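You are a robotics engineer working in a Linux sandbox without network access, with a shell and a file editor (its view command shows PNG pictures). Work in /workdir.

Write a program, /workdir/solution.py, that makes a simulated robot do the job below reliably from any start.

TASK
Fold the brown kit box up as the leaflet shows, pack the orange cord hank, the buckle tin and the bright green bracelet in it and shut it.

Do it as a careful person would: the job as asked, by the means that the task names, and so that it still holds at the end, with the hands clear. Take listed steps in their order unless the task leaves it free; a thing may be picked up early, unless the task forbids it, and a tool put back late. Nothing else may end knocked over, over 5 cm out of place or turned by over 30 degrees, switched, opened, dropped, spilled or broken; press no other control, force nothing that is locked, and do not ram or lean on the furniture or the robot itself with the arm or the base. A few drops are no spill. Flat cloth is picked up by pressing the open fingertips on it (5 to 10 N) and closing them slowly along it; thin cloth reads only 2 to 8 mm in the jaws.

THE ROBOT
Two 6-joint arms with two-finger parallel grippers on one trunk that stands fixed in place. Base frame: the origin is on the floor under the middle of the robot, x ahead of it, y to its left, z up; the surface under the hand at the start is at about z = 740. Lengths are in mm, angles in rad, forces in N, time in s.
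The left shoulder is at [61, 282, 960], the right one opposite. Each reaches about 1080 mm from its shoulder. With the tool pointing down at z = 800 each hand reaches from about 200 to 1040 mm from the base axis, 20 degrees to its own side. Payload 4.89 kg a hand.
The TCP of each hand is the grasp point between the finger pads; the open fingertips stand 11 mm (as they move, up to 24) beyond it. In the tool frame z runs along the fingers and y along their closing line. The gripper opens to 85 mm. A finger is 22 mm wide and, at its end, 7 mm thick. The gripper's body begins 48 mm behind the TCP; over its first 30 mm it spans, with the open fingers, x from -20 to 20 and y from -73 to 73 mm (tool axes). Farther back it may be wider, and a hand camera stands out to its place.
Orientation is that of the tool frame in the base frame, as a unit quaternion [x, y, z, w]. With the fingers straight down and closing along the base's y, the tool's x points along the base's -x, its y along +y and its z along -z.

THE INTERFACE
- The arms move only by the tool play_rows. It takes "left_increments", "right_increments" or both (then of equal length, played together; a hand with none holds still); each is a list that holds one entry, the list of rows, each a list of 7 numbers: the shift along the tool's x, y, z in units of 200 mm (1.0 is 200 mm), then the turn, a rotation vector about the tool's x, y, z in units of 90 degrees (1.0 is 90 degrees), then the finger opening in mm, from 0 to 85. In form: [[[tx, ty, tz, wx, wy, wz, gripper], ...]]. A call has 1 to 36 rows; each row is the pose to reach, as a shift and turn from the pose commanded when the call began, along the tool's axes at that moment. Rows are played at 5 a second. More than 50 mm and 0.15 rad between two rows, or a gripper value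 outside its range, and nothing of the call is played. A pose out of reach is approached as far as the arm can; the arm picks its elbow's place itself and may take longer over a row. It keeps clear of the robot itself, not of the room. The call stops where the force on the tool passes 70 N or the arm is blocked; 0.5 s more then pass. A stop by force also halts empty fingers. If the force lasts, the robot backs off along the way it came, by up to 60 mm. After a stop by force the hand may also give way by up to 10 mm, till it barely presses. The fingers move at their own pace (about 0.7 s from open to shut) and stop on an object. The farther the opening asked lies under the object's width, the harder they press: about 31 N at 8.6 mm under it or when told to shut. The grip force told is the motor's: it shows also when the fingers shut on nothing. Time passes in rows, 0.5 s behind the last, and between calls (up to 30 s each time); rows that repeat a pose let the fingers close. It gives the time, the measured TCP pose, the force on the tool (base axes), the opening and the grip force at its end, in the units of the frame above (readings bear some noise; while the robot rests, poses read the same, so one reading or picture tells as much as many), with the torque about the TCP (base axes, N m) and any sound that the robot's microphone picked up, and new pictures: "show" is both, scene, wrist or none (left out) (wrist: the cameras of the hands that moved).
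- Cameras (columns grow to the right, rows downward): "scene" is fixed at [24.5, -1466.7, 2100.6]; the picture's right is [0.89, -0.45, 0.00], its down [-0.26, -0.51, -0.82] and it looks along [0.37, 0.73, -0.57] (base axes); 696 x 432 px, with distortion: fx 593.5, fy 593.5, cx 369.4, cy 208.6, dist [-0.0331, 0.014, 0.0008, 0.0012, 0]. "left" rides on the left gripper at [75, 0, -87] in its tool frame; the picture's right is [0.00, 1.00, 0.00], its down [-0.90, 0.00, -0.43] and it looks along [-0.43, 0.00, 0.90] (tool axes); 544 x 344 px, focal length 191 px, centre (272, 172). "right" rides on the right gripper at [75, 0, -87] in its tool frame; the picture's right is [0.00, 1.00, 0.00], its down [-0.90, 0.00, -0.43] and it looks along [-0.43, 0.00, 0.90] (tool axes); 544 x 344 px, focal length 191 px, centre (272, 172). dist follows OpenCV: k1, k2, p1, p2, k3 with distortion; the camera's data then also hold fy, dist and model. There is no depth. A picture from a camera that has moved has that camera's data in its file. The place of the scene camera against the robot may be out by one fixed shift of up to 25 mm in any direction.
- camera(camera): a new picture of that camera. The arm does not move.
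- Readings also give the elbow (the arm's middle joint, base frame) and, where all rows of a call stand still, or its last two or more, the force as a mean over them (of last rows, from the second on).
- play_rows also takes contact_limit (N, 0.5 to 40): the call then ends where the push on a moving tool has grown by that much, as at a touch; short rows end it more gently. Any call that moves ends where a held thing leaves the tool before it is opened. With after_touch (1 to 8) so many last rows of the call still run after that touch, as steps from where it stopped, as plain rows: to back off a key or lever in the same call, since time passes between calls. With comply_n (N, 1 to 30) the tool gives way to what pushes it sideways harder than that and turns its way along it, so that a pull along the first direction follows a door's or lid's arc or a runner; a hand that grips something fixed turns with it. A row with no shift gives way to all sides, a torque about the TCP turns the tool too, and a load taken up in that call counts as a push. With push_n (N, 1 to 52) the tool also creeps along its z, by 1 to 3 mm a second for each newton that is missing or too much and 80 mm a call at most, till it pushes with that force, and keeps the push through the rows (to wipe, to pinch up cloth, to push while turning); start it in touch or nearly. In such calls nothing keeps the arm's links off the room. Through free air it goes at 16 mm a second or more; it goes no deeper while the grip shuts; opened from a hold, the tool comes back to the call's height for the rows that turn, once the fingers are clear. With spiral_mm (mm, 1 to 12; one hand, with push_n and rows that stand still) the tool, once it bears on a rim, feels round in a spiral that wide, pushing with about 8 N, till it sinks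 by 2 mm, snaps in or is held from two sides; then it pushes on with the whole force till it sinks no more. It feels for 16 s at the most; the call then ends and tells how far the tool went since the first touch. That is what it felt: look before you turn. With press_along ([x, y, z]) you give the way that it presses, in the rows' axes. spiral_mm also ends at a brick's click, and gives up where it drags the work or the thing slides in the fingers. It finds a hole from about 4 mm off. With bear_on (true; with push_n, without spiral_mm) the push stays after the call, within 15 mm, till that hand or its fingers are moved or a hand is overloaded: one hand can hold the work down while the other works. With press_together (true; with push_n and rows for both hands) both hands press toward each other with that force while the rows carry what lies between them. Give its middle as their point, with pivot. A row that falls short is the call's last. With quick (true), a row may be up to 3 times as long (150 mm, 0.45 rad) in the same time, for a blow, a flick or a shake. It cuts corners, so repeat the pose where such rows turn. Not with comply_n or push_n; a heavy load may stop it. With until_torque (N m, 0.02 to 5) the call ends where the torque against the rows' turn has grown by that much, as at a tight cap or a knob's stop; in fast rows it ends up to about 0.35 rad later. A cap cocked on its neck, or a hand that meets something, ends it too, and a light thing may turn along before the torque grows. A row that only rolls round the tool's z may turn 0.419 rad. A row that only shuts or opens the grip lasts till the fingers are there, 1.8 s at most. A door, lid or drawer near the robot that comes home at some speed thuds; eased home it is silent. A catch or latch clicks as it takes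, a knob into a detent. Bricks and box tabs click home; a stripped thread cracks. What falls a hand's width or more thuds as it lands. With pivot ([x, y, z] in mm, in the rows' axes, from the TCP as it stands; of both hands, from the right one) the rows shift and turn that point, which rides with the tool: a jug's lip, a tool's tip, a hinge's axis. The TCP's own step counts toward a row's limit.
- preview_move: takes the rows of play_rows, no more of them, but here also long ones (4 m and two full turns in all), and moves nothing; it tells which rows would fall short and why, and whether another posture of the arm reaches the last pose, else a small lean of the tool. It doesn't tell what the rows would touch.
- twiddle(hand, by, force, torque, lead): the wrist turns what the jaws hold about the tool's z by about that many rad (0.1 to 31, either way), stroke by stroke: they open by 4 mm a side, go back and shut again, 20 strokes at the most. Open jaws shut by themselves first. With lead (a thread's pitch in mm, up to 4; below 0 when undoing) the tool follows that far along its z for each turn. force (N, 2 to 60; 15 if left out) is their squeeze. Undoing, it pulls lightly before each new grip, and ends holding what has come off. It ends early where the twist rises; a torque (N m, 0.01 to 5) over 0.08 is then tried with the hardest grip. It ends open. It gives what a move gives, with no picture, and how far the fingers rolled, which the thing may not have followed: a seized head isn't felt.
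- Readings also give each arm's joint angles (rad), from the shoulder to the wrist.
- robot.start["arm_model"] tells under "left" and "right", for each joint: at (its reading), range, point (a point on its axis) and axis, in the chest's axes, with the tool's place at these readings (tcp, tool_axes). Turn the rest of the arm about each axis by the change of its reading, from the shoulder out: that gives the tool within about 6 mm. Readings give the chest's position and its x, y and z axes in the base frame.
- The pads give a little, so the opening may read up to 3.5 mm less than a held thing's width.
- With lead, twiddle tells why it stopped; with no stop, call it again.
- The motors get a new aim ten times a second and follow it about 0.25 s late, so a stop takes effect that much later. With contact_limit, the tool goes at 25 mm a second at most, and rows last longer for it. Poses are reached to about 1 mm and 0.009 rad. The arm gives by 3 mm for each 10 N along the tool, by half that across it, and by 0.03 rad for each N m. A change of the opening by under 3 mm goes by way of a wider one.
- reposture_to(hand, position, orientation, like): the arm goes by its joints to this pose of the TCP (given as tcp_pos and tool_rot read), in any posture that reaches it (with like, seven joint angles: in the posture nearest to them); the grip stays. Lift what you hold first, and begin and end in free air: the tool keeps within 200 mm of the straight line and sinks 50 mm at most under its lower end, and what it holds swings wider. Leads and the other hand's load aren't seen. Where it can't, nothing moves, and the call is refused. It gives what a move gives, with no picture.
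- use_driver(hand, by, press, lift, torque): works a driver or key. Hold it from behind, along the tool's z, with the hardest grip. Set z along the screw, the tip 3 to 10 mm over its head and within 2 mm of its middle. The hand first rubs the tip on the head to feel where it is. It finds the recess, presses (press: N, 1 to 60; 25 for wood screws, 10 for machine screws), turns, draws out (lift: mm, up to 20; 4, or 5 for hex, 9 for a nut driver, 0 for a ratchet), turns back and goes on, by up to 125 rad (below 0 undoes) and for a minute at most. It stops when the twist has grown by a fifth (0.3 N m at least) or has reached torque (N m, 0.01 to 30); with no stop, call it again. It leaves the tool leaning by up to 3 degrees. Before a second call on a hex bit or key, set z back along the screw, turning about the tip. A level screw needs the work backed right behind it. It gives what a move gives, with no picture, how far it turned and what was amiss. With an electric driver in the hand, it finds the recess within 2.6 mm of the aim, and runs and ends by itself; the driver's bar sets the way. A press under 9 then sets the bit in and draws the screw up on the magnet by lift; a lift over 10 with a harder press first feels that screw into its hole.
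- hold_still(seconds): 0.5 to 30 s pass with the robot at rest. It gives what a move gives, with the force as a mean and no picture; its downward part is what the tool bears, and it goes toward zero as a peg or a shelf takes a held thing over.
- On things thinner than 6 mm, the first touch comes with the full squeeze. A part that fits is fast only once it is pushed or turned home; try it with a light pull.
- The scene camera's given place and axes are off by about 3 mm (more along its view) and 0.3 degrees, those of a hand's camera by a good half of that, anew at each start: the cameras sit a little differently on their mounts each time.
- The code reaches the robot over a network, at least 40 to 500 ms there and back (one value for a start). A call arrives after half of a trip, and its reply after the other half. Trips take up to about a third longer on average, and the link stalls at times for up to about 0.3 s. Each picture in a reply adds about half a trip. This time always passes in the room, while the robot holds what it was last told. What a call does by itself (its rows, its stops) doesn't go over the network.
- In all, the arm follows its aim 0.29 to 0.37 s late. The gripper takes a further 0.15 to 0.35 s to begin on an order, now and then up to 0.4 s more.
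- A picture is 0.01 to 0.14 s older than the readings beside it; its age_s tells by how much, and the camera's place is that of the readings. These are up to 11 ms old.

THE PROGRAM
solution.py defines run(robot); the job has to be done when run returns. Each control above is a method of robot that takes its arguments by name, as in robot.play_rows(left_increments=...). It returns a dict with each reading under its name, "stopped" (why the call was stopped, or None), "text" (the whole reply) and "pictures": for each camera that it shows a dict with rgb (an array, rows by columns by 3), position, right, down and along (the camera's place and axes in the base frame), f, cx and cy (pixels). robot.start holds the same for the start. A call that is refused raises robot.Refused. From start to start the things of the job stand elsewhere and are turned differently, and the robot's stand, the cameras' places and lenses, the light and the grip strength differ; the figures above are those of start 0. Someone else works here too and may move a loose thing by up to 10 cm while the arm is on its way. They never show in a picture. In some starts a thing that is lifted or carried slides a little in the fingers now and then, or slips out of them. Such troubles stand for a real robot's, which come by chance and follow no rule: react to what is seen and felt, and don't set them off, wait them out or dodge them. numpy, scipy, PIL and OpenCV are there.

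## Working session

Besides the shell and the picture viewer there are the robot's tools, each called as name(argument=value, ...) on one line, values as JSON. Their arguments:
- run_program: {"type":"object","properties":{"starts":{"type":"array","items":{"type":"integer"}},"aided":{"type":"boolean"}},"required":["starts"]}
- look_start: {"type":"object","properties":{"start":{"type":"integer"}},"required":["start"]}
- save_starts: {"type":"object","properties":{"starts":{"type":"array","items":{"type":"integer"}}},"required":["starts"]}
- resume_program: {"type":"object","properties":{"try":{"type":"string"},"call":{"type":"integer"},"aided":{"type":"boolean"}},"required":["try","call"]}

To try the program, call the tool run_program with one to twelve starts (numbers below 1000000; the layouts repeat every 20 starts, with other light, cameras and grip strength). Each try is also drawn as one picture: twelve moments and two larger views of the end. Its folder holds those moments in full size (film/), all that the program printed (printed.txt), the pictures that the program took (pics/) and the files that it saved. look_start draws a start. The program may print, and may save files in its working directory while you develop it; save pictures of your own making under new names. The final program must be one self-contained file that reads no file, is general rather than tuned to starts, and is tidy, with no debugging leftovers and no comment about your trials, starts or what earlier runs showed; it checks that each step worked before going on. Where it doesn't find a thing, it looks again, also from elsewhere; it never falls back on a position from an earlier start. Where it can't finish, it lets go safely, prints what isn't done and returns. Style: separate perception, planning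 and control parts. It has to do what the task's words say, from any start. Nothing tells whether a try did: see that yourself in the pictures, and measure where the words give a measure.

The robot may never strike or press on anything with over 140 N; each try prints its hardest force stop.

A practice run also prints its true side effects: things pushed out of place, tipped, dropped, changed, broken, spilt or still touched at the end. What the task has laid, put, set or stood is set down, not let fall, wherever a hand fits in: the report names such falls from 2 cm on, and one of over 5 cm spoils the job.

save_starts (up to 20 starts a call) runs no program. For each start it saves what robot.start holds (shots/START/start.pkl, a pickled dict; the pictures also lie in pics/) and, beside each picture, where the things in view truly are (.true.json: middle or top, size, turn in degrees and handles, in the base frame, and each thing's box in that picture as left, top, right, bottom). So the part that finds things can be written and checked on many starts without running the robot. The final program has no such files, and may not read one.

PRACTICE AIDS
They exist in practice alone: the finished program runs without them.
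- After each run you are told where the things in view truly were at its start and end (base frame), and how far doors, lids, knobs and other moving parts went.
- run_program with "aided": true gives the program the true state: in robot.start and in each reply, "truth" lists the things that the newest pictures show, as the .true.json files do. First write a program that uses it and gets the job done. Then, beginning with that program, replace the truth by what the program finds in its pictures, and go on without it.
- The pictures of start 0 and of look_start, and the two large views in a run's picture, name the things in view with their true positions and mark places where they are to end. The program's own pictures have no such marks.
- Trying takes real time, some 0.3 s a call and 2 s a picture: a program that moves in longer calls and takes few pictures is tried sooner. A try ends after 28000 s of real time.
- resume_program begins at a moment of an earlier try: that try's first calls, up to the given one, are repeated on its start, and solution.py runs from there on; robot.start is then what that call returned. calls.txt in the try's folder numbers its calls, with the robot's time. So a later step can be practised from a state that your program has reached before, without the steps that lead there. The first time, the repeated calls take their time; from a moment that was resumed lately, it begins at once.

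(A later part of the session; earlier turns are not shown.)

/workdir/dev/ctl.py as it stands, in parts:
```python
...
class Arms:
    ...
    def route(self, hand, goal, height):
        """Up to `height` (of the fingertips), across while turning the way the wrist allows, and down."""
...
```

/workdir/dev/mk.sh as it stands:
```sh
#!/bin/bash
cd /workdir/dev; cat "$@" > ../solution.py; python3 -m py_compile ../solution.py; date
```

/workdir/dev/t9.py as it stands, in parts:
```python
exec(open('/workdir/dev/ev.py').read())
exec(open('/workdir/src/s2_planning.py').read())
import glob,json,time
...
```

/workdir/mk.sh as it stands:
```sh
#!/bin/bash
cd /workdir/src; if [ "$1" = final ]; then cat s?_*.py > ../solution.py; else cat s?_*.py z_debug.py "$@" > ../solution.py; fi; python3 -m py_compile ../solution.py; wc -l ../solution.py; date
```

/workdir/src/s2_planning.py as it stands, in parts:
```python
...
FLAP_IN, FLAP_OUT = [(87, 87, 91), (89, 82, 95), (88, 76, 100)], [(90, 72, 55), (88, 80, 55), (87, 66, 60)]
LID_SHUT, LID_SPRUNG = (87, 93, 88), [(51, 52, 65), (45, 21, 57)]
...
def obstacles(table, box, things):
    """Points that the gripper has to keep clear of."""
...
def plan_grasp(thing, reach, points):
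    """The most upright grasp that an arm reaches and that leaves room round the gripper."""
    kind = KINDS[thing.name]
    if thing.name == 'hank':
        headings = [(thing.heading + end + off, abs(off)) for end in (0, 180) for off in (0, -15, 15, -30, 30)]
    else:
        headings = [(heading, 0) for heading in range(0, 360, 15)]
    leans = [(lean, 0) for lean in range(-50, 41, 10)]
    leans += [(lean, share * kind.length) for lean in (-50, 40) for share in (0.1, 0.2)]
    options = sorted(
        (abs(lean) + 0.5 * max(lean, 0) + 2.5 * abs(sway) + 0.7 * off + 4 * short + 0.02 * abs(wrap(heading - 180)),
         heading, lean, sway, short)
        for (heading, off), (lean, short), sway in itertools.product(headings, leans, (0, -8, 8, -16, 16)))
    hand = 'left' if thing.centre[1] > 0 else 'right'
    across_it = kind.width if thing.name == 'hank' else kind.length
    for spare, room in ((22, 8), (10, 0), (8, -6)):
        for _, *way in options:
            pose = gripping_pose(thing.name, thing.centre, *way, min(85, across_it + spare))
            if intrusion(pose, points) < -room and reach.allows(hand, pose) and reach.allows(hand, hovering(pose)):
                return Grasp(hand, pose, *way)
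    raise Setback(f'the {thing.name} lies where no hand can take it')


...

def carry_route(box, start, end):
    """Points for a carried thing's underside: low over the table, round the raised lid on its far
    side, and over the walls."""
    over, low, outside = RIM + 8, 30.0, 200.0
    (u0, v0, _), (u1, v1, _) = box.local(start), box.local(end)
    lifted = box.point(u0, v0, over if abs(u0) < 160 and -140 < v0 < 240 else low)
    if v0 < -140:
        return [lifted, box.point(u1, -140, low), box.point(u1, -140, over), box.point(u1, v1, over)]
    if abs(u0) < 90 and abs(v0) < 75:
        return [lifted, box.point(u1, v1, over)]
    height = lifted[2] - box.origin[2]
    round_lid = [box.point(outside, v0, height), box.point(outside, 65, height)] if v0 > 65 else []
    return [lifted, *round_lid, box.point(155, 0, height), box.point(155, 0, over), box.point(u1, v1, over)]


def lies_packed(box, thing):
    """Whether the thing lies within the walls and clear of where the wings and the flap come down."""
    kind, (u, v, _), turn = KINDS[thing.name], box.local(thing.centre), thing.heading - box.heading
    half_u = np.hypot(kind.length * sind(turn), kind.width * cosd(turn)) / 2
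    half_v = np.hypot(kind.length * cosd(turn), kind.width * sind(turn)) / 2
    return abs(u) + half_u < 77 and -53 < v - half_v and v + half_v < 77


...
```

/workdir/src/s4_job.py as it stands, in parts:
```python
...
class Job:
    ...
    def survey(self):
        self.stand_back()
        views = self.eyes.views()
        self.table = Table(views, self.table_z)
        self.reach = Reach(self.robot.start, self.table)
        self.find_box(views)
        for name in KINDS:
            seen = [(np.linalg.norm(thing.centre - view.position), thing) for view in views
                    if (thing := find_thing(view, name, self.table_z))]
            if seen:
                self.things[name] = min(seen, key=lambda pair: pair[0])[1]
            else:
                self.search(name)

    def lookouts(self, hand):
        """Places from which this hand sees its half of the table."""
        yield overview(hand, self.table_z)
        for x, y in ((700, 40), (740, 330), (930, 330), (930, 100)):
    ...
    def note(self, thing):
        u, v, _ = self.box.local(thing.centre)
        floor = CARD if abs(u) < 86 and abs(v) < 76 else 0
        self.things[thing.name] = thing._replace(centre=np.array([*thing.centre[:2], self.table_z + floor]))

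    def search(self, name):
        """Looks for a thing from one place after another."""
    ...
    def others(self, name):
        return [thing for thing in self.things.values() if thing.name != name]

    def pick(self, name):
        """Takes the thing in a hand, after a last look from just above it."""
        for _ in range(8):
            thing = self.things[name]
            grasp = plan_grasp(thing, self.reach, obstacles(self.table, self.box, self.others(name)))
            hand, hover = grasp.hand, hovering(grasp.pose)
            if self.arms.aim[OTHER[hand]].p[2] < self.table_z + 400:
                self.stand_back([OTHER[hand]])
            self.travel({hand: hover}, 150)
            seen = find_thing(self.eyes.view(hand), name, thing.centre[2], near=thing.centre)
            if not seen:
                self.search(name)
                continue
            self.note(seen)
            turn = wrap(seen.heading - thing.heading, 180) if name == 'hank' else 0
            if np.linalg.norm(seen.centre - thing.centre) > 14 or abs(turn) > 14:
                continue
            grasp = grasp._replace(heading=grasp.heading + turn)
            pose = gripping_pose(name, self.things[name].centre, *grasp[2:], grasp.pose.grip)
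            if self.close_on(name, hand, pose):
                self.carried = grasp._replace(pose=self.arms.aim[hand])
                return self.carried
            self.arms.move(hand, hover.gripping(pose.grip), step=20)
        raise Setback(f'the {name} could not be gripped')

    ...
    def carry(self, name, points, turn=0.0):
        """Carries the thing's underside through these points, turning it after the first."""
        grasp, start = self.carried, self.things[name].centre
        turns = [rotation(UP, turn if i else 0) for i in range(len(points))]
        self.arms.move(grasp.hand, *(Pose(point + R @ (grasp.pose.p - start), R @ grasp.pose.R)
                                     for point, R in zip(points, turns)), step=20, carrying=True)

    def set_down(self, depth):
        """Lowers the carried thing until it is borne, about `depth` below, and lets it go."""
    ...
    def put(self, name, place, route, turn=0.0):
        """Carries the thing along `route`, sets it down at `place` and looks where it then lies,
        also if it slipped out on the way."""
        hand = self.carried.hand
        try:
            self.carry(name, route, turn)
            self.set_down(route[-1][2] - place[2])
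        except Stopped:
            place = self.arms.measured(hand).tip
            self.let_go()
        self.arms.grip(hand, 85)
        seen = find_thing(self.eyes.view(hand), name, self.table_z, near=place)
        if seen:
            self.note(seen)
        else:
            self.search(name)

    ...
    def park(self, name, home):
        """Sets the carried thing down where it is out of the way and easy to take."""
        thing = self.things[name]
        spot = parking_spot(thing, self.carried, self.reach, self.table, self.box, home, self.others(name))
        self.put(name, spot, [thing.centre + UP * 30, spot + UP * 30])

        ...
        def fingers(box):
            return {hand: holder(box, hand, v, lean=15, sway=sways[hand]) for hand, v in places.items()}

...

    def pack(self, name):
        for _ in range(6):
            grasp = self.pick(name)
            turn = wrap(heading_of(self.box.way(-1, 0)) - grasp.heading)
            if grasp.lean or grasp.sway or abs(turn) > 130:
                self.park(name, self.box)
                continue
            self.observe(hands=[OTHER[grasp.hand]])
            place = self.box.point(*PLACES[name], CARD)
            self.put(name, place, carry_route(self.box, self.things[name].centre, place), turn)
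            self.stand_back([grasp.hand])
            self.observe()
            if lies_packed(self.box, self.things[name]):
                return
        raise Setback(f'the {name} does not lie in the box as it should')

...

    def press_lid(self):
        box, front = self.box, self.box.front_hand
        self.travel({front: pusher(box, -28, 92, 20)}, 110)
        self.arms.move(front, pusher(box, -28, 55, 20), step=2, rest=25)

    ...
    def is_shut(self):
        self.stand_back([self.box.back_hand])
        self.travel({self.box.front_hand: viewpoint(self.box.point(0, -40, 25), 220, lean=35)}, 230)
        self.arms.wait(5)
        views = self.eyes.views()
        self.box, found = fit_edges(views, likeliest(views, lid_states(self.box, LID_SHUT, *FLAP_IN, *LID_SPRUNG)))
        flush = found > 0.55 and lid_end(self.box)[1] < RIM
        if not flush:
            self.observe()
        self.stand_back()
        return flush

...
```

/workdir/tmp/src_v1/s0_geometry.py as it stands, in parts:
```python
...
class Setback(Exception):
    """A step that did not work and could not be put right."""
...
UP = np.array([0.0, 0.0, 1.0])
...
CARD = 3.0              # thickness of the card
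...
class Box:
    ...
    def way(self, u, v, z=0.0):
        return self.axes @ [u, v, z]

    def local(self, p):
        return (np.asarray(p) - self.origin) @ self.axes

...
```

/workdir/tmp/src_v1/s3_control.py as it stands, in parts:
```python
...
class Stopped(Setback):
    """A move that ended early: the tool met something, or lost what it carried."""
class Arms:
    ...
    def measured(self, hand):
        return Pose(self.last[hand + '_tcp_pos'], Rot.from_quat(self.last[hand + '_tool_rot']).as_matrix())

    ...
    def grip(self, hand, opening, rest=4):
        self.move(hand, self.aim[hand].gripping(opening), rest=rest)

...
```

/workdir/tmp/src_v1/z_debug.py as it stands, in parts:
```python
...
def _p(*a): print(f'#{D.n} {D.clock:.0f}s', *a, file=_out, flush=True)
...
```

View /workdir/tmp/m.png

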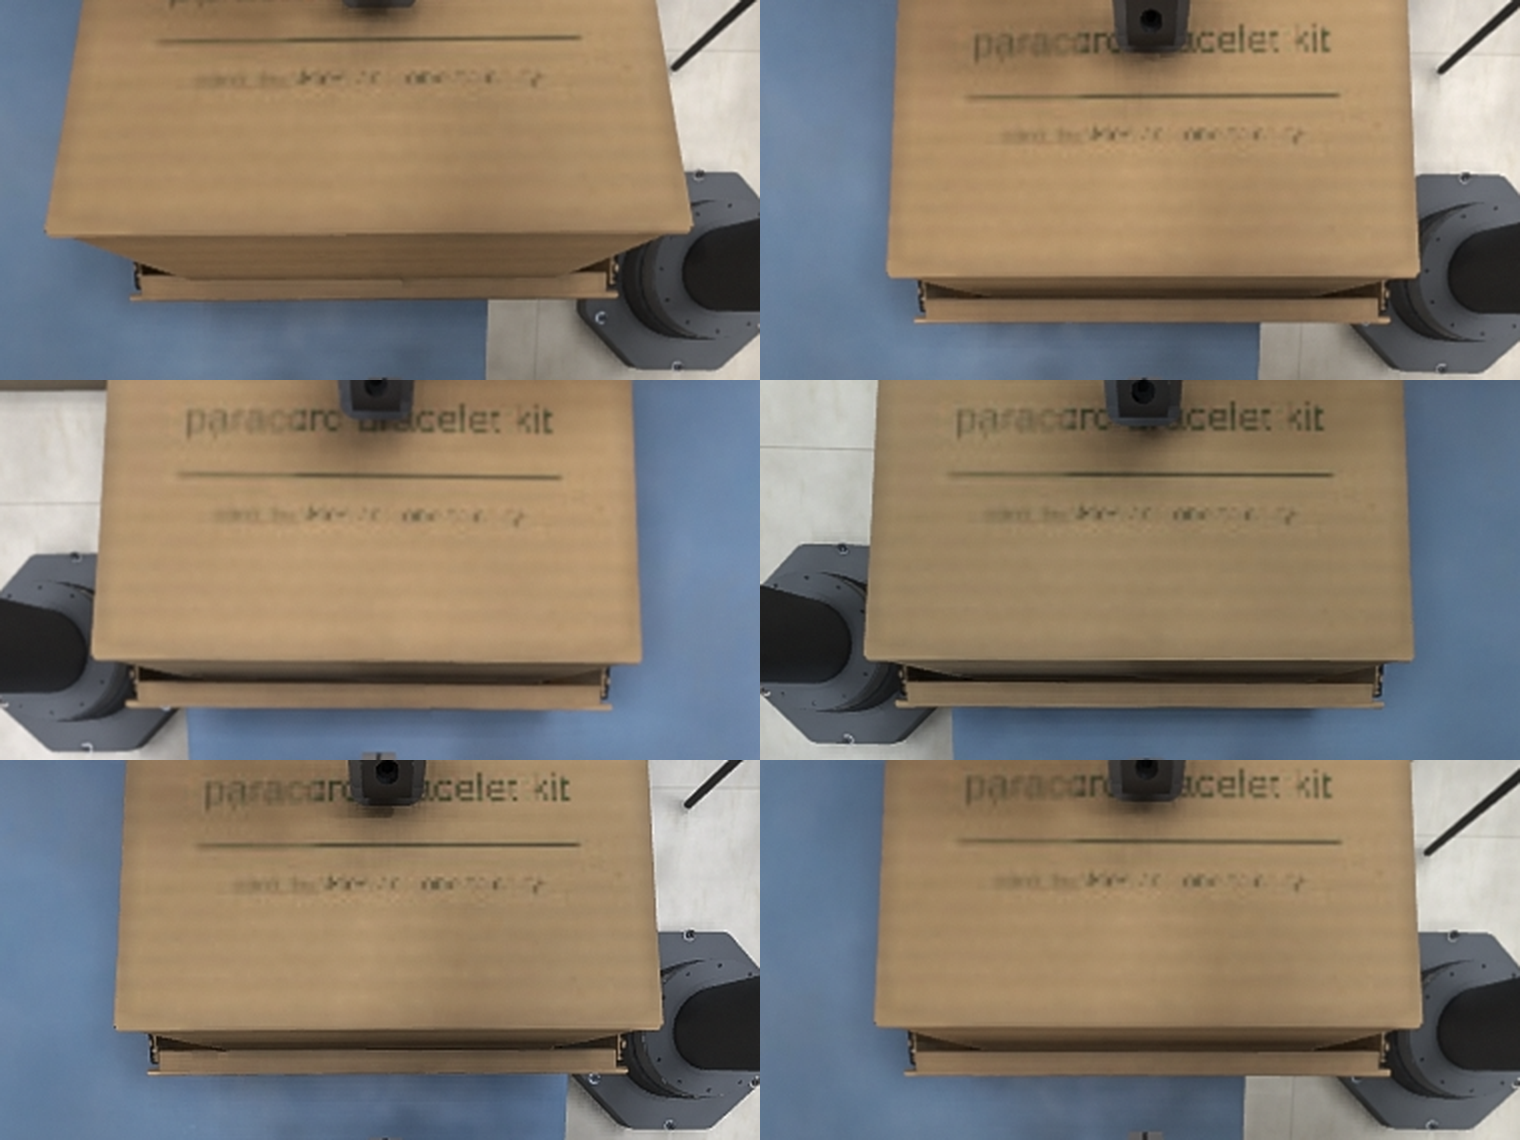

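```bash
cd /workdir && grep -A4 -h -e '-- press_lid' runs/0[45]*/dbg.txt | cut -c1-200 | tail -50; cat src/s1_perception.py
```

```text
#320 796s  B[45.7 49. ] f[-0.5  2.5] w69.8 F*[-37.6  89.2] f[0.  0.2] w0.1
#322 806s  F*[-38.2  51.4] f[-0.   0.5] w0.1
#330 830s end wt=90 cpu 36
--
#326 844s -- press_lid
#327 846s  F*[-37.1  87.3] f[ 0.7 -0.3] w0.2 B[45.1 48.9] f[0.9 1.4] w70.0
#329 857s  F*[-38.9  51.6] f[0.4 0.4] w0.2
#340 886s end wt=90 cpu 28
--
#344 807s -- press_lid
#345 809s  F*[-38.8  89.6] f[0.8 0.9] w0.1
#347 820s  F*[-38.1  51.2] f[-0.1  0.4] w0.1
#355 842s end wt=91 cpu 30
--
#355 783s -- press_lid
#356 785s  F*[-39.1  87.1] f[-1.3 -0.3] w0.0
#358 795s  F*[-37.7  51.1] f[0.  0.3] w0.0
#367 819s end wt=90 cpu 21
--
#334 773s -- press_lid
#335 775s  F*[-38.9  87.8] f[0.1 0.6] w0.0
#337 786s  F*[-38.1  51.5] f[0.1 0.3] w0.0
#347 811s end wt=91 cpu 22
--
#331 754s -- press_lid
#332 756s  B[47.3 48.8] f[-0.2  2. ] w70.3 F*[-40.4  88.9] f[ 0.1 -0.3] w0.0
#334 766s  F*[-39.2  51.6] f[-0.1  0.2] w0.0
#343 790s end wt=89 cpu 26
--
#315 720s -- press_lid
#316 722s >>  row 3 (left hand): the held thing left the tool
#318 724s  B[45.3 50. ] f[-1.3  4. ] w71.0 F*[-38.3  89.1] f[0.4 0.6] w0.0
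#320 735s  F*[-38.7  51.8] f[-0. -0.] w0.0
#328 758s end wt=93 cpu 20
--
#301 775s -- press_lid
#302 778s  F*[-37.9  88.1] f[-0.2  0.5] w0.0
#304 788s  F*[-38.5  51.1] f[-0.1  0.1] w0.0
#312 812s end wt=90 cpu 24
--
#343 766s -- press_lid
#344 769s  F*[-39.2  88.2] f[ 0.3 -0.7] w0.1
#345 770s  F*[-37.8  87.8] f[-0.1  0. ] w0.1
#347 780s  F*[-38.3  51.6] f[-0.2  0.7] w0.1
#357 805s end wt=90 cpu 26
--
#338 792s -- press_lid
#339 795s  B[49.1 47.9] f[-0.7  1.7] w69.8 F*[-38.8  87.8] f[-0.3 -0.3] w0.2
#341 805s  F*[-37.6  51.3] f[-0.2  0.5] w0.2
#351 831s end wt=95 cpu 19
# ======================================================================================
# Perception: the table, the box and the things, from the hand cameras
# ======================================================================================

MAP_STEP = 2.0
MAP_X, MAP_Y = np.arange(400, 1250, MAP_STEP), np.arange(-750, 750, MAP_STEP)


def log_colours(picture):
    return np.log(cv2.GaussianBlur(picture['rgb'].astype(np.float32), (0, 0), 0.5) + 12)


def table_tint(picture):
    """The table's colour in this camera: what is clearly bluer than the black gripper."""
    logs = log_colours(picture)
    warmth = logs[..., 0] - logs[..., 2]
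    return np.median(logs[warmth <= max(np.median(warmth[-12:]) - 0.2, warmth.min())], axis=0)


def sample(image, pixels, outside=np.nan):
    """Values of `image` at an array of pixel places."""
    pixels = pixels.astype(np.float32)
    return cv2.remap(image.astype(np.float32), pixels[..., 0], pixels[..., 1], cv2.INTER_LINEAR,
                     borderMode=cv2.BORDER_CONSTANT, borderValue=outside)


def disc(radius):
    return cv2.getStructuringElement(cv2.MORPH_ELLIPSE, (2 * radius + 1,) * 2)


class View:
    """A hand camera's picture, its colours told against the table's."""

    def __init__(self, picture, hand, tint, mount):
        self.hand, self.mount = hand, mount
        self.position, self.f = np.array(picture['position'], float), picture['f']
        self.axes = np.array([picture['right'], picture['down'], picture['along']], float)
        self.centre = np.array([picture['cx'], picture['cy']]) - 0.5
        logs = log_colours(picture) - tint
        self.warmth = logs[..., 0] - logs[..., 2]
        self.green = logs[..., 1] - (logs[..., 0] + logs[..., 2]) / 2
        self.light = logs.mean(2)
        self.contrast = np.exp(logs[..., 0]) - np.exp(logs[..., 2] + 0.36)
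        self.table = (self.warmth < 0.17) & (np.abs(self.green) < 0.12)
        self.card = (self.warmth > 0.63) & (self.warmth < 1.25) & (np.abs(self.green - 0.04) < 0.09)
        dark = (self.light < -0.55) & (np.abs(self.warmth - 0.35) < 0.17) & (self.green < 0.09)
        self.hidden = cv2.dilate(cv2.morphologyEx(dark.astype(np.uint8), cv2.MORPH_OPEN, disc(2)), disc(3)) > 0
        self.evidence = np.where(self.card, 1.0, np.where(self.hidden, 0.0, -1.0)).astype(np.float32)

    def project(self, points):
        """Pixel places of points; `mount` is the camera's small shift and turn on its bracket."""
        local = (points - self.position) @ self.axes.T - self.mount[:3]
        local = local + np.cross(local, np.radians(self.mount[3:]))
        return self.centre + self.f * local[..., :2] / np.maximum(local[..., 2:], 10.0)

    def from_above(self, image, xs, ys, z, outside=0.0):
        """`image` laid out on the level plane at height `z`; rows go with x, columns with y."""
        x, y = np.meshgrid(xs, ys, indexing='ij')
        return sample(image, self.project(np.dstack([x, y, np.full_like(x, z)])), outside)

    def silhouette(self, faces):
        mask = np.zeros(self.card.shape, np.uint8)
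        corners = np.round(self.project(np.vstack(faces)) * 8).astype(np.int32)
        for polygon in np.split(corners, np.cumsum([len(face) for face in faces])[:-1]):
            cv2.fillPoly(mask, [polygon], 1, shift=3)
        return mask


def outline_samples(panel, spacing=4.0):
    """Points along a panel's outline (flat), the way it runs there, and which are off its crease."""
    points, ways = [], []
    corners = np.array([(u, v, 0.0) for u, v in panel.outline])
    for a, b in zip(corners, np.roll(corners, -1, axis=0)):
        length = np.linalg.norm(b - a)
        for part in np.arange(2.5, length - 2.0, spacing) / length:
            points.append(a + part * (b - a))
            ways.append((b - a) / length)
    return np.array(points), np.array(ways), (np.array(points) - [*panel.hinge, 0]) @ towards(panel.out) > 1


SAMPLES = {name: outline_samples(panel) for name, panel in PANELS.items()}


def edge_points(box):
    """The outline samples of all panels in the base frame, as [face, sample], and their ways."""
    points, ways = [], []
    for name, (R, shift) in box.frames().items():
        flat, way, _ = SAMPLES[name]
        points.append([flat @ R.T + shift + z * R[:, 2] for z in (-CARD / 2, CARD / 2)])
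        ways.append(way @ R.T)
    return np.concatenate(points, axis=1), np.vstack(ways)


def across(view, points, ways):
    """Pixel places of points on an edge, and the unit normals to the edge in the picture."""
    pixels = view.project(points)
    run = view.project(points + ways) - pixels
    return pixels, run[..., ::-1] * [1, -1] / np.maximum(np.linalg.norm(run, axis=-1, keepdims=True), 1e-6)


def agreement(views, box):
    """Card pixels within the box's silhouette, less those that show something else."""
    faces = box.faces()
    return sum(float(view.evidence[view.silhouette(faces) > 0].sum()) for view in views)


def varied(box, loose, change):
    """The box with its x, y, heading and `loose` folds changed by these amounts."""
    folds = {name: box.folds[name] + angle for name, angle in zip(loose, change[3:])}
    return Box(box.origin + [*change[:2], 0], box.heading + change[2], box.folds | folds)


def climb(views, box, loose=(), steps=(32, 16, 8, 4, 2)):
    """Moves and folds the model, step by step, for as long as it covers the card better."""
    best = agreement(views, box)
    ways = np.diag([1.0, 1.0, 0.4] + [2.0] * len(loose))
    for step in steps:
        better = True
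        while better:
            better = False
            for change in (*(step * ways), *(-step * ways)):
                trial = varied(box, loose, change)
                score = agreement(views, trial)
                if score > best + 2:
                    box, best, better = trial, score, True
    return best, box


def likeliest(views, boxes, steps=(24, 10, 4, 2)):
    """Of these guesses, the one that covers the card best once it is moved into place."""
    return max((climb(views, box, steps=steps) for box in boxes), key=lambda pair: pair[0])[1]


Matches = namedtuple('Matches', 'face index normal seen expected')


def match_edges(view, box, span):
    """Pairs points of the model's silhouette with the edge of the card within `span` pixels."""
    points, ways = edge_points(box)
    pixels, normals = across(view, points, ways)
    mask = view.silhouette(box.faces())
    normal = np.vstack([normals[0], -normals[0]])
    index = np.tile(np.arange(len(ways)), 2)
    face = (np.sum((pixels[1] - pixels[0])[index] * normal, axis=1) > 0).astype(int)
    pixel = pixels[face, index]

    def profile(image, offsets):
        return sample(image, pixel[:, None] + np.multiply.outer(offsets, normal).swapaxes(0, 1))

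    cover = profile(mask, np.array([-4, -2, 2, 3.5, 5.5]))
    offsets = np.arange(-span - 3, span + 3.1, 0.5)
    keep = (cover[:, :2] > 0.9).all(1) & (cover[:, 2:] < 0.1).all(1) & (profile(view.hidden, offsets) == 0).all(1)
    if not keep.any():
        return Matches(face[keep], index[keep], normal[keep], pixel[keep], 0)
    face, index, normal, pixel = face[keep], index[keep], normal[keep], pixel[keep]
    windows = np.lib.stride_tricks.sliding_window_view
    warmth, contrast = (windows(profile(image, offsets), 13, axis=1) for image in (view.warmth, view.contrast))
    inside, outside = warmth[..., :5].mean(2), warmth[..., -5:].mean(2)
    fits = (inside > 0.62) & (outside < 0.6) & (inside - outside > 0.13)
    sharp = np.minimum(warmth[..., 3:6].mean(2), 0.8) - warmth[..., 7:10].mean(2)
    best = np.argmax(np.where(fits, sharp, -1), axis=1)
    rows = np.arange(len(best))
    step = contrast[rows, best]
    high, low = step[:, :4].mean(1, keepdims=True), step[:, -4:].mean(1, keepdims=True)
    share = np.clip((step[:, 3:10] - low) / np.maximum(high - low, 0.02), 0, 1)
    offset = offsets[best + 6] + 0.5 * share.sum(1) - 1.75
    found = fits[rows, best]
    return Matches(face[found], index[found], normal[found], (pixel + offset[:, None] * normal)[found], len(best))


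def fit_edges(views, box, loose=(), calibrate=False):
    """Fits the box's place and `loose` folds to the card's edges, and with `calibrate` also the
    cameras' mounts. Returns the box and the share of its visible outline that was found."""
    mounts = list({view.hand: view.mount for view in views}.values()) if calibrate else []
    spread = np.array([5.0, 5.0, 2.0] + [6.0] * len(loose) + [1.5, 1.5, 1.5, 0.15, 0.15, 0.15] * len(mounts))
    change = np.concatenate([np.zeros(3 + len(loose)), *mounts])

    def misses(change):
        for mount, values in zip(mounts, change[3 + len(loose):].reshape(-1, 6)):
            mount[:] = values
        points = edge_points(varied(box, loose, change))[0]
        return np.concatenate([np.sum((view.project(points[m.face, m.index]) - m.seen) * m.normal, axis=1)
                               for view, m in zip(views, matches)])

    for span in (6, 3, 2):
        matches = [match_edges(view, varied(box, loose, change), span) for view in views]
        for _ in range(4):
            slopes = np.column_stack([misses(change + 0.01 * way) for way in np.eye(len(change))])
            miss = misses(change)
            slopes = (slopes - miss[:, None]) / 0.01
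            weighted = slopes.T / (1 + (3 * miss / span) ** 2)
            change = change - np.linalg.solve(weighted @ slopes + np.diag(spread ** -2),
                                              weighted @ miss + change / spread ** 2)
    found = np.sum(np.abs(misses(change)) < 1.2) / max(60, sum(m.expected for m in matches))
    return varied(box, loose, change), found


def search_box(views, table, former=None):
    """The box's rough place: the model is tried in all headings on the largest patch of card
    over the table. A box that was seen before keeps its folds, and roughly its heading."""
    card = sum(view.from_above(view.card, MAP_X, MAP_Y, table.z) for view in views) > 0.5
    count, _, stats, centres = cv2.connectedComponentsWithStats((card & table.top).astype(np.uint8))
    if count < 2:
        return None
    column, row = centres[1 + np.argmax(stats[1:, cv2.CC_STAT_AREA])]
    middle = np.array([MAP_X[int(row)], MAP_Y[int(column)], table.z])
    headings, folds = (former.heading + np.arange(-30, 31, 15), former.folds) if former else (range(5, 360, 15), {})
    trials = [Box(middle - 50 * towards(heading), heading, folds) for heading in headings]
    return likeliest(views, sorted(trials, key=lambda box: -agreement(views, box))[:6])


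def locate_box(views, box, loose=()):
    """The box's place and `loose` folds, from a guess; also the share of its outline found.
    A raised back wall and lid sag with time, so they are always fitted anew."""
    free = [*loose, *(name for name in ('back wall', 'lid') if box.folds['back wall'] > 10 and name not in loose)]
    fitted, found = fit_edges(views, box, free)
    if found < 0.75:
        fitted = climb(views, box)[1]
    for name in loose:
        expected = box.folds[name]
        angle = max(np.arange(0.0, 100.0, 6.0), key=lambda angle: (
            agreement(views, fitted.folded({name: angle})) - 1.5 * abs(angle - expected)))
        if abs(angle - fitted.folds[name]) > 9:
            fitted = fitted.folded({name: angle})
    if free and found < 0.75:
        fitted = climb(views, fitted, free, steps=(4, 2))[1]
    return fit_edges(views, fitted, free)


def fold_by_outline(views, box, name, angles):
    """Of `angles`, the fold at which the panel's cut edges lie on the clearest edges in the
    pictures. This also tells panels that stand in front of other card."""
    flat, way, cut = SAMPLES[name]
    scores = []
    for angle in angles:
        R, shift = box.folded({name: angle}).frames()[name]
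        steps = []
        for view in views:
            pixels, normals = across(view, flat[cut] @ R.T + shift, way[cut] @ R.T)
            line = pixels[:, None] + np.multiply.outer(np.arange(-3, 3.1), normals).swapaxes(0, 1)
            step = np.ptp(sample(view.light, line), axis=1) + np.ptp(sample(view.warmth, line), axis=1)
            steps += list(np.minimum(step, 0.5)[(sample(view.hidden, line) == 0).all(1)])
        scores.append(sum(steps) / (len(steps) + 8))
    return angles[int(np.argmax(scores))]


class Table:
    """The table top: its height, its extent, and the foot of whatever large stands on it."""

    def __init__(self, views, z):
        def seen(images):
            return np.max([view.from_above(image, MAP_X, MAP_Y, z) for view, image in zip(views, images)], 0) > 0.5

        self.z = z
        bare = cv2.morphologyEx(seen(view.table for view in views).astype(np.uint8), cv2.MORPH_OPEN, disc(3))
        count, labels, stats, _ = cv2.connectedComponentsWithStats(bare)
        cells = cv2.findNonZero(np.isin(labels, 1 + np.nonzero(stats[1:, cv2.CC_STAT_AREA] > 2500)[0]).astype(np.uint8))
        if cells is None:
            raise Setback('the table is not to be seen')
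        self.top = cv2.fillConvexPoly(np.zeros_like(bare), cv2.convexHull(cells), 1) > 0
        self.inset = MAP_STEP * cv2.distanceTransform(np.pad(self.top, 1).astype(np.uint8), cv2.DIST_L2, 3)[1:-1, 1:-1]
        rows, columns = np.nonzero(self.top)
        self.near_edge = MAP_X[rows.min()]
        self.left_end = MAP_Y[columns[MAP_X[rows] < 900].max()]
        pale = seen((view.warmth > 0.2) & (view.warmth < 0.6) & (view.light > -0.1) for view in views)
        pale = cv2.morphologyEx((pale & (self.inset > 10) & (bare == 0)).astype(np.uint8), cv2.MORPH_CLOSE, disc(3))
        rows, columns = np.nonzero(cv2.morphologyEx(pale, cv2.MORPH_OPEN, np.ones((5, 35), np.uint8))[::4, ::4])
        self.clutter = np.column_stack([MAP_X[4 * rows], MAP_Y[4 * columns], np.full(len(rows), z)])

    def margin(self, p):
        """How far a point lies within the table's edge."""
        return self.inset[np.abs(MAP_X - p[0]).argmin(), np.abs(MAP_Y - p[1]).argmin()]


def thing_mask(view, name):
    """The pixels that have this thing's colour."""
    if name == 'tin':
        return (view.warmth > 0.25) & (view.warmth < 0.63) & (view.green < 0.36) & ~view.hidden
    if name == 'hank':
        return (view.warmth > 1.15) & (view.green < 0.02)
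    return (view.green > 0.29) & (view.warmth < 0.6)


def find_thing(view, name, z, near=None, within=160.0):
    """The thing as this picture shows it, whole and lying at height `z`, or None."""
    kind, step = KINDS[name], 2.0 if near is None else 1.0
    xs, ys = (MAP_X, MAP_Y) if near is None else (np.arange(c - within, c + within, step) for c in near[:2])
    level = z + kind.height * (0.8 if name == 'tin' else 0.55)
    mask = (view.from_above(thing_mask(view, name), xs, ys, level) > 0.5).astype(np.uint8)
    ground = view.from_above(view.table | view.card, xs, ys, level)
    hidden = view.from_above(view.hidden, xs, ys, level, outside=1.0)
    mask = cv2.morphologyEx(mask, cv2.MORPH_CLOSE, disc(int(3 / step)))
    if name == 'tin':
        mask = cv2.morphologyEx(mask, cv2.MORPH_OPEN, disc(int(8 / step)))
    found = []
    for contour in cv2.findContours(mask, cv2.RETR_EXTERNAL, cv2.CHAIN_APPROX_NONE)[0]:
        if len(contour) * step < 100:
            continue
        body = cv2.fillConvexPoly(np.zeros_like(mask), cv2.convexHull(contour), 1)
        rows, columns = np.nonzero(body)
        points = np.column_stack([xs[rows], ys[columns]])
        ways = np.linalg.eigh(np.cov(points.T))[1][:, ::-1]
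        length, width = np.ptp(points @ ways, axis=0)
        ring = (cv2.dilate(body, disc(int(11 / step))) > cv2.dilate(body, disc(int(5 / step))))
        odd = abs(length - kind.length) + abs(width - kind.width)
        if odd < 28 and length > 0.85 * kind.length and ground[ring].mean() > 0.6 and hidden[ring].mean() < 0.15:
            found.append((odd, Thing(name, np.array([*points.mean(0), z]), heading_of(ways[:, 0]))))
    return min(found, key=lambda pair: pair[0])[1] if found else None


class Eyes:
    """Takes pictures, and keeps what is known of each hand camera."""

    def __init__(self, robot):
        self.robot = robot
        self.tints = {}
        self.mounts = {hand: np.zeros(6) for hand in HANDS}

    def view(self, hand):
        picture = self.robot.camera(camera=hand)['pictures'][hand]
        if hand not in self.tints:
            self.tints[hand] = table_tint(picture)
        return View(picture, hand, self.tints[hand], self.mounts[hand])

    def views(self, hands=HANDS):
        return [self.view(hand) for hand in hands]
```

```bash
cd /workdir && cat src/s0_geometry.py; ls dev
```

```text
"""Folds the kit box, packs the hank, the tin and the bracelet in it and shuts it.

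The parts, in order: geometry, perception, planning, control, and the job's steps.
Lengths are in mm, angles in degrees, forces in N.
"""
import itertools
import re
from collections import namedtuple

import cv2
import numpy as np
from scipy.spatial.transform import Rotation as Rot


class Setback(Exception):
    """A step that did not work and could not be put right."""


# ======================================================================================
# Geometry: the hands, the box and the things
# ======================================================================================

HANDS = ('left', 'right')
SIDE = {'left': 1, 'right': -1}
OTHER = {'left': 'right', 'right': 'left'}
UP = np.array([0.0, 0.0, 1.0])
TIP = 24.0              # shut fingertips beyond the TCP
HALF_X = 11.0           # half the width of a finger
HALF_Y = 7.0            # half the thickness of the shut fingertips
CAMERA = np.array([75.0, 0.0, -87.0])
CARD = 3.0              # thickness of the card
RIM = 50.0              # height of the rolled front wall
NEAR, FAR = -1, 1
FRONT, BACK = -1, 1

Kind = namedtuple('Kind', 'length width height')
KINDS = {'bracelet': Kind(70.0, 64.0, 18.0), 'tin': Kind(50.0, 50.0, 19.0), 'hank': Kind(104.0, 29.0, 20.0)}
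Thing = namedtuple('Thing', 'name centre heading')      # centre: on what it lies on; heading: of its length
Panel = namedtuple('Panel', 'parent hinge out outline')


def cosd(a):
    return np.cos(np.radians(a))


def sind(a):
    return np.sin(np.radians(a))


def wrap(a, period=360.0):
    return (a + period / 2) % period - period / 2


def towards(heading):
    return np.array([cosd(heading), sind(heading), 0.0])


def heading_of(way):
    return np.degrees(np.arctan2(way[1], way[0]))


def rotation(axis, angle):
    """The matrix that turns about a unit axis."""
    x, y, z = axis
    cross = np.array([[0, -z, y], [z, 0, -x], [-y, x, 0]])
    return np.eye(3) + sind(angle) * cross + (1 - cosd(angle)) * cross @ cross


def tool_axes(heading, lean=0.0, sway=0.0):
    """A tool pointing down with its camera toward `heading`; its top leans toward the
    camera by `lean` and to the camera's left by `sway`."""
    ahead, left = towards(heading), towards(heading + 90)
    upright = np.column_stack([ahead, -left, -UP])
    return Rot.from_rotvec(np.radians(lean * left - sway * ahead)).as_matrix() @ upright


def tip_reach(opening):
    """How far the fingertips stand beyond the TCP: they draw back on their links as they open."""
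    link, shut = 57.15, -5.4
    sine = sind(shut) + opening / 2 / link
    return TIP - link * (cosd(shut) - np.sqrt(1 - sine * sine))


class Pose:
    """A TCP position and tool axes in the base frame, with a finger opening."""

    def __init__(self, p, R, grip=0.0):
        self.p, self.R, self.grip = np.array(p, float), R, float(grip)

    @staticmethod
    def at_tip(tip, R, grip=0.0):
        """The pose that has the middle between the fingertips at `tip`."""
        return Pose(tip - tip_reach(grip) * R[:, 2], R, grip)

    @property
    def tip(self):
        return self.p + TIP * self.R[:, 2]

    def moved(self, shift):
        return Pose(self.p + shift, self.R, self.grip)

    def gripping(self, grip):
        return Pose(self.p, self.R, grip)


def side_name(su):
    return 'near side' if su == NEAR else 'far side'


def wing_name(su):
    return 'near wing' if su == NEAR else 'far wing'


def ear_name(su, sv):
    return ('near' if su == NEAR else 'far') + (' front ear' if sv == FRONT else ' back ear')


def blank_panels():
    """The flat blank in the box's frame, parents first: each panel's crease (a point on it and
    the heading in which the panel leaves it) and its outline."""
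    def whole(*half):
        return [*half, *[(-u, v) for u, v in reversed(half)]]

    panels = {
        'base': Panel(None, (0, 0), 0, whole((86.5, -76.5), (86.5, 76.5))),
        'front wall': Panel('base', (0, -76.5), 270, whole((87.5, -76.5), (87.5, -123.5))),
        'wall top': Panel('front wall', (0, -123.5), 270, whole((87.5, -123.5), (87.5, -130.3))),
        'inner wall': Panel('wall top', (0, -130.3), 270, whole(
            (83.5, -130.3), (81, -175), (63, -175), (63, -178), (32, -178), (32, -175))),
        'back wall': Panel('base', (0, 76.5), 90, whole((86, 76.5), (86, 123.7))),
        'lid': Panel('back wall', (0, 123.7), 90, whole((82, 123.7), (82, 266.6))),
        'flap': Panel('lid', (0, 266.6), 90, whole((77.5, 266.6), (66, 306))),
    }
    for su in (NEAR, FAR):
        def sided(*outline):
            return [(su * u, v) for u, v in outline]

        out = 90 - 90 * su
        panels[side_name(su)] = Panel('base', (su * 86.5, 0), out, sided(
            (86.5, -73.3), (133.5, -73.3), (133.5, 73.3), (86.5, 73.3)))
        panels[ear_name(su, FRONT)] = Panel(side_name(su), (su * 110, -73.3), 270, sided(
            (89.5, -73.3), (131.5, -73.3), (131.5, -113), (121, -132.5), (89.5, -132.5)))
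        panels[ear_name(su, BACK)] = Panel(side_name(su), (su * 110, 73.3), 90, sided(
            (89.5, 73.3), (131.5, 73.3), (131.5, 109), (121, 127.5), (89.5, 127.5)))
        panels[wing_name(su)] = Panel('lid', (su * 82, 200), out, sided(
            (82, 131), (93.7, 133.3), (105, 145), (113.7, 158), (120.7, 172), (121, 246), (82, 261)))
    return panels


PANELS = blank_panels()


class Box:
    """Where the box is and how far each panel is folded. Its frame has the origin on the table
    under the middle of the base, u away from the robot, v from the front wall to the lid, z up."""

    def __init__(self, origin, heading, folds=None):
        self.origin, self.heading = np.array(origin, float), wrap(heading)
        self.folds = {name: 0.0 for name in PANELS} | (folds or {})
        self.flip = 1 if self.heading > 0 else -1
        self.axes = np.column_stack([towards(heading - 90 * self.flip), towards(heading), UP])
        self.front_hand, self.back_hand = HANDS[::-self.flip]

    def folded(self, folds):
        return Box(self.origin, self.heading, self.folds | folds)

    def point(self, u, v, z=0.0):
        return self.origin + self.axes @ [u, v, z]

    def way(self, u, v, z=0.0):
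        return self.axes @ [u, v, z]

    def local(self, p):
        return (np.asarray(p) - self.origin) @ self.axes

    def tool(self, heading, lean=0.0, sway=0.0):
        return tool_axes(heading_of(self.axes @ towards(heading)), lean, sway * self.flip)

    def frames(self):
        """For each panel, the turn and shift that take its flat middle plane to the base frame."""
        frames = {}
        for name, panel in PANELS.items():
            R, shift = frames[panel.parent] if panel.parent else (self.axes, self.point(0, 0, CARD / 2))
            turn, hinge = rotation(towards(panel.out - 90), self.folds[name]), np.array([*panel.hinge, 0.0])
            frames[name] = R @ turn, shift + R @ (hinge - turn @ hinge)
        return frames

    def faces(self):
        """The outlines of both faces of every panel."""
        return [np.array(PANELS[name].outline) @ R[:, :2].T + shift + z * R[:, 2]
                for name, (R, shift) in self.frames().items() for z in (-CARD / 2, CARD / 2)]


common.py
ctl.py
dbg.py
dry.py
dryall.sh
e1.py
e10.py
e11.py
e12.py
e13.py
e14.py
e15.py
e2.py
e3.py
e4.py
e5.py
e6.py
e7.py
e8.py
e9.py
ev.py
kin.py
lib0.py
mk.sh
mont.py
moved.py
o.sh
out.sh
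outs.sh
ov.py
pic.py
plan.py
show.py
stats.py
t1.py
t10.py
t2.py
t3.py
t4.py
t5.py
t6.py
t7.py
t8.py
t9.py
tmpl.py
```

```bash
cd /workdir && ls runs/061_start109; grep -n -E 'picked|left the tool|LEFT|!!|thing' runs/061_start109/dbg.txt | cut -c1-200 | tail -20; echo; grep -h 'picked bracelet' runs/05[6-9]*/dbg.txt runs/06*/dbg.txt | cut -c1-100; echo; grep -E 'carry|set_down' runs/05*/dbg.txt runs/06*/dbg.txt | cut -c1-200
```

```text
calls.txt
dbg.txt
film
film.png
log.pkl
pics
printed.txt
solution.py
8:#23 44s thing tin r [ 760.5 -240.9] 
26:#109 283s >>  row 3 (right hand): the held thing left the tool
30:#127 342s >>  row 19 (right hand): the held thing left the tool
31:#130 347s >>  row 4 (right hand): the held thing left the tool
42:#215 584s thing hank l [923.3 375.6] 
43:#218 591s picked hank left [263.   0.   0.   0.] w 29.2
45:#229 618s thing hank l [669.2  48.6] 
47:#235 627s thing tin r [ 762. -240.] 
48:#238 635s picked tin right [180   0   0   0] w 49.0
50:#248 655s thing tin r [630.9  -8.6] 
52:#255 666s thing bracelet r [ 936.8 -301.9] 
53:#258 673s picked bracelet right [180   0   0   0] w 70.0
55:#261 682s >>  row 8 (right hand): the held thing left the tool
56:#263 685s !! set_down stopped in row 8 (right hand): the held thing left the tool; the commanded pose is now the measured one
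57:#267 691s thing bracelet r [709.   -7.7] 
59:#273 702s thing hank r [668.2  49. ] 
60:#273 702s thing tin r [629.8  -8.8] 
61:#273 702s thing bracelet r [707.7  -7.4] 
64:#290 745s >>  row 4 (left hand): the held thing left the tool
65:#295 754s >>  row 4 (left hand): the held thing left the tool

#231 606s picked bracelet right [180   0   0   0] w 64.0
#17 25s picked bracelet right [180   0   0   0] w 67.5
#260 586s picked bracelet right [180   0   0   0] w 67.2
#236 596s picked bracelet right [180   0   0   0] w 63.3
#11 20s picked bracelet right [180   0   0   0] w 63.8
#258 655s picked bracelet right [180   0   0   0] w 63.8
#11 18s picked bracelet right [180   0   0   0] w 64.0
#264 601s picked bracelet right [180   0   0   0] w 64.0
#9 15s picked bracelet right [180   0   0   0] w 62.1
#255 580s picked bracelet right [180   0   0   0] w 61.9
#269 642s picked bracelet right [180   0   0   0] w 64.0
#209 525s picked bracelet right [ 45 -40   0   0] w 63.2
#223 555s picked bracelet right [180   0   0   0] w 63.7
#225 556s picked bracelet right [ 30 -20   0   0] w 70.0
#239 584s picked bracelet right [180   0   0   0] w 63.5
#10 19s picked bracelet right [ 75 -10   0   0] w 68.0
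#238 603s picked bracelet right [180   0   0   0] w 63.2
#262 625s picked bracelet right [195  10   0   0] w 66.1
#276 649s picked bracelet right [180   0   0   0] w 62.1
#300 783s picked bracelet right [180   0   0   0] w 63.7
#11 20s picked bracelet right [180   0   0   0] w 66.6
#308 760s picked bracelet right [180   0   0   0] w 63.4
#306 712s picked bracelet right [180   0   0   0] w 67.6
#262 660s picked bracelet right [ 45 -10   0   0] w 63.3
#276 688s picked bracelet right [180   0   0   0] w 69.0
#272 657s picked bracelet right [180   0   0   0] w 62.4
#340 847s picked bracelet right [180   0   0   0] w 70.0
#357 882s picked bracelet left [165   0   0   0] w 64.0
#264 630s picked bracelet right [180   0   0   0] w 63.9
#283 665s picked bracelet right [180   0   0   0] w 63.9
#11 20s picked bracelet right [180   0   0   0] w 67.0
#11 20s picked bracelet right [180   0   0   0] w 66.6
#303 746s picked bracelet right [180  10   0   0] w 61.9
#331 804s picked bracelet right [315   0   0   0] w 63.7
#346 835s picked bracelet right [180   0   0   0] w 63.3
#318 705s picked bracelet right [180   0   0   0] w 63.8
#10 16s picked bracelet right [180   0   0   0] w 66.7
#288 662s picked bracelet right [180   0   0   0] w 65.6
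#291 734s picked bracelet right [180   0   0   0] w 67.9
#307 764s picked bracelet right [180   0   0   0] w 68.1
#276 657s picked bracelet right [ 45 -10   0   0] w 63.6
#290 684s picked bracelet right [180   0   0   0] w 68.6
#320 797s picked bracelet right [180   0   0   0] w 62.4
#258 673s picked bracelet right [180   0   0   0] w 70.0
#304 697s picked bracelet right [180   0   0   0] w 63.9
#281 649s picked bracelet right [180   0   0   0] w 62.6
#276 692s picked bracelet right [180   0   0   0] w 64.0

runs/052_start57/dbg.txt:#13 29s !! carry stopped in row 4 (right hand): the held thing left the tool; the commanded pose is now the measured one
runs/053_start57/dbg.txt:#32 58s !! carry stopped in row 3 (right hand): the held thing left the tool; the commanded pose is now the measured one
runs/056_start113/dbg.txt:#301 744s !! carry stopped in row 33 (left hand): the held thing left the tool; the commanded pose is now the measured one
runs/056_start118/dbg.txt:#280 657s !! set_down stopped in row 1 (left hand): the held thing left the tool; the commanded pose is now the measured one
runs/057_start49/dbg.txt:#344 857s !! carry stopped in row 25 (right hand): the held thing left the tool; the commanded pose is now the measured one
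runs/060_start51/dbg.txt:#19 30s !! carry stopped in row 8 (right hand): the held thing left the tool; the commanded pose is now the measured one
runs/061_start106/dbg.txt:#295 741s !! carry stopped in row 15 (right hand): the held thing left the tool; the commanded pose is now the measured one
runs/061_start108/dbg.txt:#268 689s !! carry stopped in row 27 (left hand): the held thing left the tool; the commanded pose is now the measured one
runs/061_start109/dbg.txt:#263 685s !! set_down stopped in row 8 (right hand): the held thing left the tool; the commanded pose is now the measured one
runs/061_start111/dbg.txt:#249 593s !! carry stopped in row 19 (right hand): the held thing left the tool; the commanded pose is now the measured one
```

```bash
cd /workdir && rm -rf tmp/src_v2 && cp -r src tmp/src_v2 && python3 - <<'E'
import re
def sub(f,a,b):
    s=open(f).read(); assert s.count(a)==1,(f,a,s.count(a)); open(f,'w').write(s.replace(a,b))
P,J='src/s2_planning.py','src/s4_job.py'
sub(P,'''    """The most upright grasp that an arm reaches and that leaves room round the gripper."""''',
      '''    """The most upright grasp that an arm reaches and that leaves room round the gripper, or None."""''')
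sub(P,'''    raise Setback(f'the {thing.name} lies where no hand can take it')
''','''    return None
''')
sub(P,'''def carry_route(box, start, end):''','''def within_walls(box, point):
    u, v, _ = box.local(point)
    return abs(u) < 86 and abs(v) < 76


def carry_route(box, start, end):''')
sub(P,'''    if abs(u0) < 90 and abs(v0) < 75:
''','''    if within_walls(box, start):
''')
sub(P,'''def lies_packed(box, thing):''','''def parking_route(box, start, spot):
    """Low over the table; out of the box, the way in backward."""
    return carry_route(box, spot, start)[::-1] if within_walls(box, start) else [start + UP * 30, spot + UP * 30]


def lies_packed(box, thing):''')
sub(J,'''        u, v, _ = self.box.local(thing.centre)
        floor = CARD if abs(u) < 86 and abs(v) < 76 else 0
''','''        floor = CARD if within_walls(self.box, thing.centre) else 0
''')
sub(J,'''    def pick(self, name):
''','''    def grasp_for(self, name):
        return plan_grasp(self.things[name], self.reach, obstacles(self.table, self.box, self.others(name)))

    def pick(self, name):
''')
sub(J,'''            thing = self.things[name]
            grasp = plan_grasp(thing, self.reach, obstacles(self.table, self.box, self.others(name)))
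''','''            thing, grasp = self.things[name], self.grasp_for(name)
            if not grasp:
                raise Setback(f'the {name} lies where no hand can take it')
''')
sub(J,'''        """Carries the thing along `route`, sets it down at `place` and looks where it then lies,
        also if it slipped out on the way."""
        hand = self.carried.hand
        try:
            self.carry(name, route, turn)
            self.set_down(route[-1][2] - place[2])
        except Stopped:
            place = self.arms.measured(hand).tip
''','''        """Carries the thing along `route`, sets it down at `place` and looks where it then lies,
        also if it slipped out on the way. Returns whether it arrived in the fingers."""
        hand, arrived = self.carried.hand, True
        try:
            self.carry(name, route, turn)
            self.set_down(route[-1][2] - place[2])
        except Stopped:
            place, arrived = self.arms.measured(hand).tip, False
''')
sub(J,'''        else:
            self.search(name)

    def let_go''','''        else:
            self.search(name)
        return arrived

    def let_go''')
sub(J,'''[thing.centre + UP * 30, spot + UP * 30])''','''parking_route(self.box, thing.centre, spot))''')
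sub(J,'''    def pack(self, name):
        for _''','''    def pack(self, name):
        """Lays the thing in its place. If it fell in, it is laid anew, provided that the hand fits round it."""
        for _''')
sub(J,'''            self.put(name, place, carry_route(''','''            laid = self.put(name, place, carry_route(''')
sub(J,'''            if lies_packed(self.box, self.things[name]):
                return
''','''            if lies_packed(self.box, self.things[name]) and (laid or not self.grasp_for(name)):
                return
''')
sub(J,'''    def press_lid(self):
''','''    def press_lid(self):
        """The lid goes down with next to no force, unless its flap or a wing stands on the rim."""
''')
sub(J,'''step=2, rest=25)''','''step=2, rest=25, touch=12)''')
sub(J,'''LID_SHUT, *FLAP_IN, *LID_SPRUNG)))''','''LID_SHUT, *FLAP_IN, *FLAP_OUT, *LID_SPRUNG)))''')
E
cat > src/x_drop.py <<'E'

# dev: each thing is let go over its place once
_dropped = set()
_carry0 = Job.carry
def _carry1(self, name, points, turn=0.0):
    _carry0(self, name, points, turn)
    if within_walls(self.box, points[-1]) and self.box.folds['back wall'] > 10 and name not in _dropped:
        _dropped.add(name); h = self.carried.hand
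        self.arms.grip(h, 85); self.arms.grip(h, 0); _p('DROPPED', name)
        raise Stopped('dev drop')
Job.carry = _carry1
E
./mk.sh x_drop.py; sed -n 325,350p src/s4_job.py
```

```text
1781 ../solution.py
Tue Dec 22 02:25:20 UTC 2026
                bite += min(0.4 * lacking, 3)
                self.arms.move(hand, crease.finger(edge - bite * crease.out), step=3, rest=3)
            self.arms.move(hand, *crease.lifting(bite, below, (angle / 2, angle)), step=2, rest=3)
            if self.arms.force(hand) @ crease.out > 3:
                return bite, angle
        raise Stopped('the edge slipped off the fingers')

    def fold(self, hand, fold, further):
        """Lifts a panel off the table and presses it so far over that it springs back to its place."""
        start, over = self.box.folds[fold.name], fold.over + further
        crease = Crease(self.box, fold.name, fold.pressed)
        if start < 15:
            caught = Crease(self.box, fold.name, fold.caught)
            below = 3.0 if self.table.margin(caught.point(caught.length, 0)) < 1 else 1.5
            bite, angle = self.catch_edge(hand, caught, 15, below)
            self.arms.move(hand, *caught.lifting(bite, below, np.linspace(angle, 58, 9)[1:]))
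            self.arms.move(hand, *(caught.finger(caught.point(caught.length + 12, a, 0)) for a in (58, 25)), step=10)
            path = crease.pushing_over(28, over, fold.radius)
        else:
            path = crease.pushing_over(start, over, fold.radius)
            self.travel({hand: path[0].moved(4 * crease.out)})
        self.arms.move(hand, *path, step=8, rest=1)
        for _ in range(3):
            short = path[-1].p - self.arms.measured(hand).p
            if abs(short[2]) < 0.7:
                break
```

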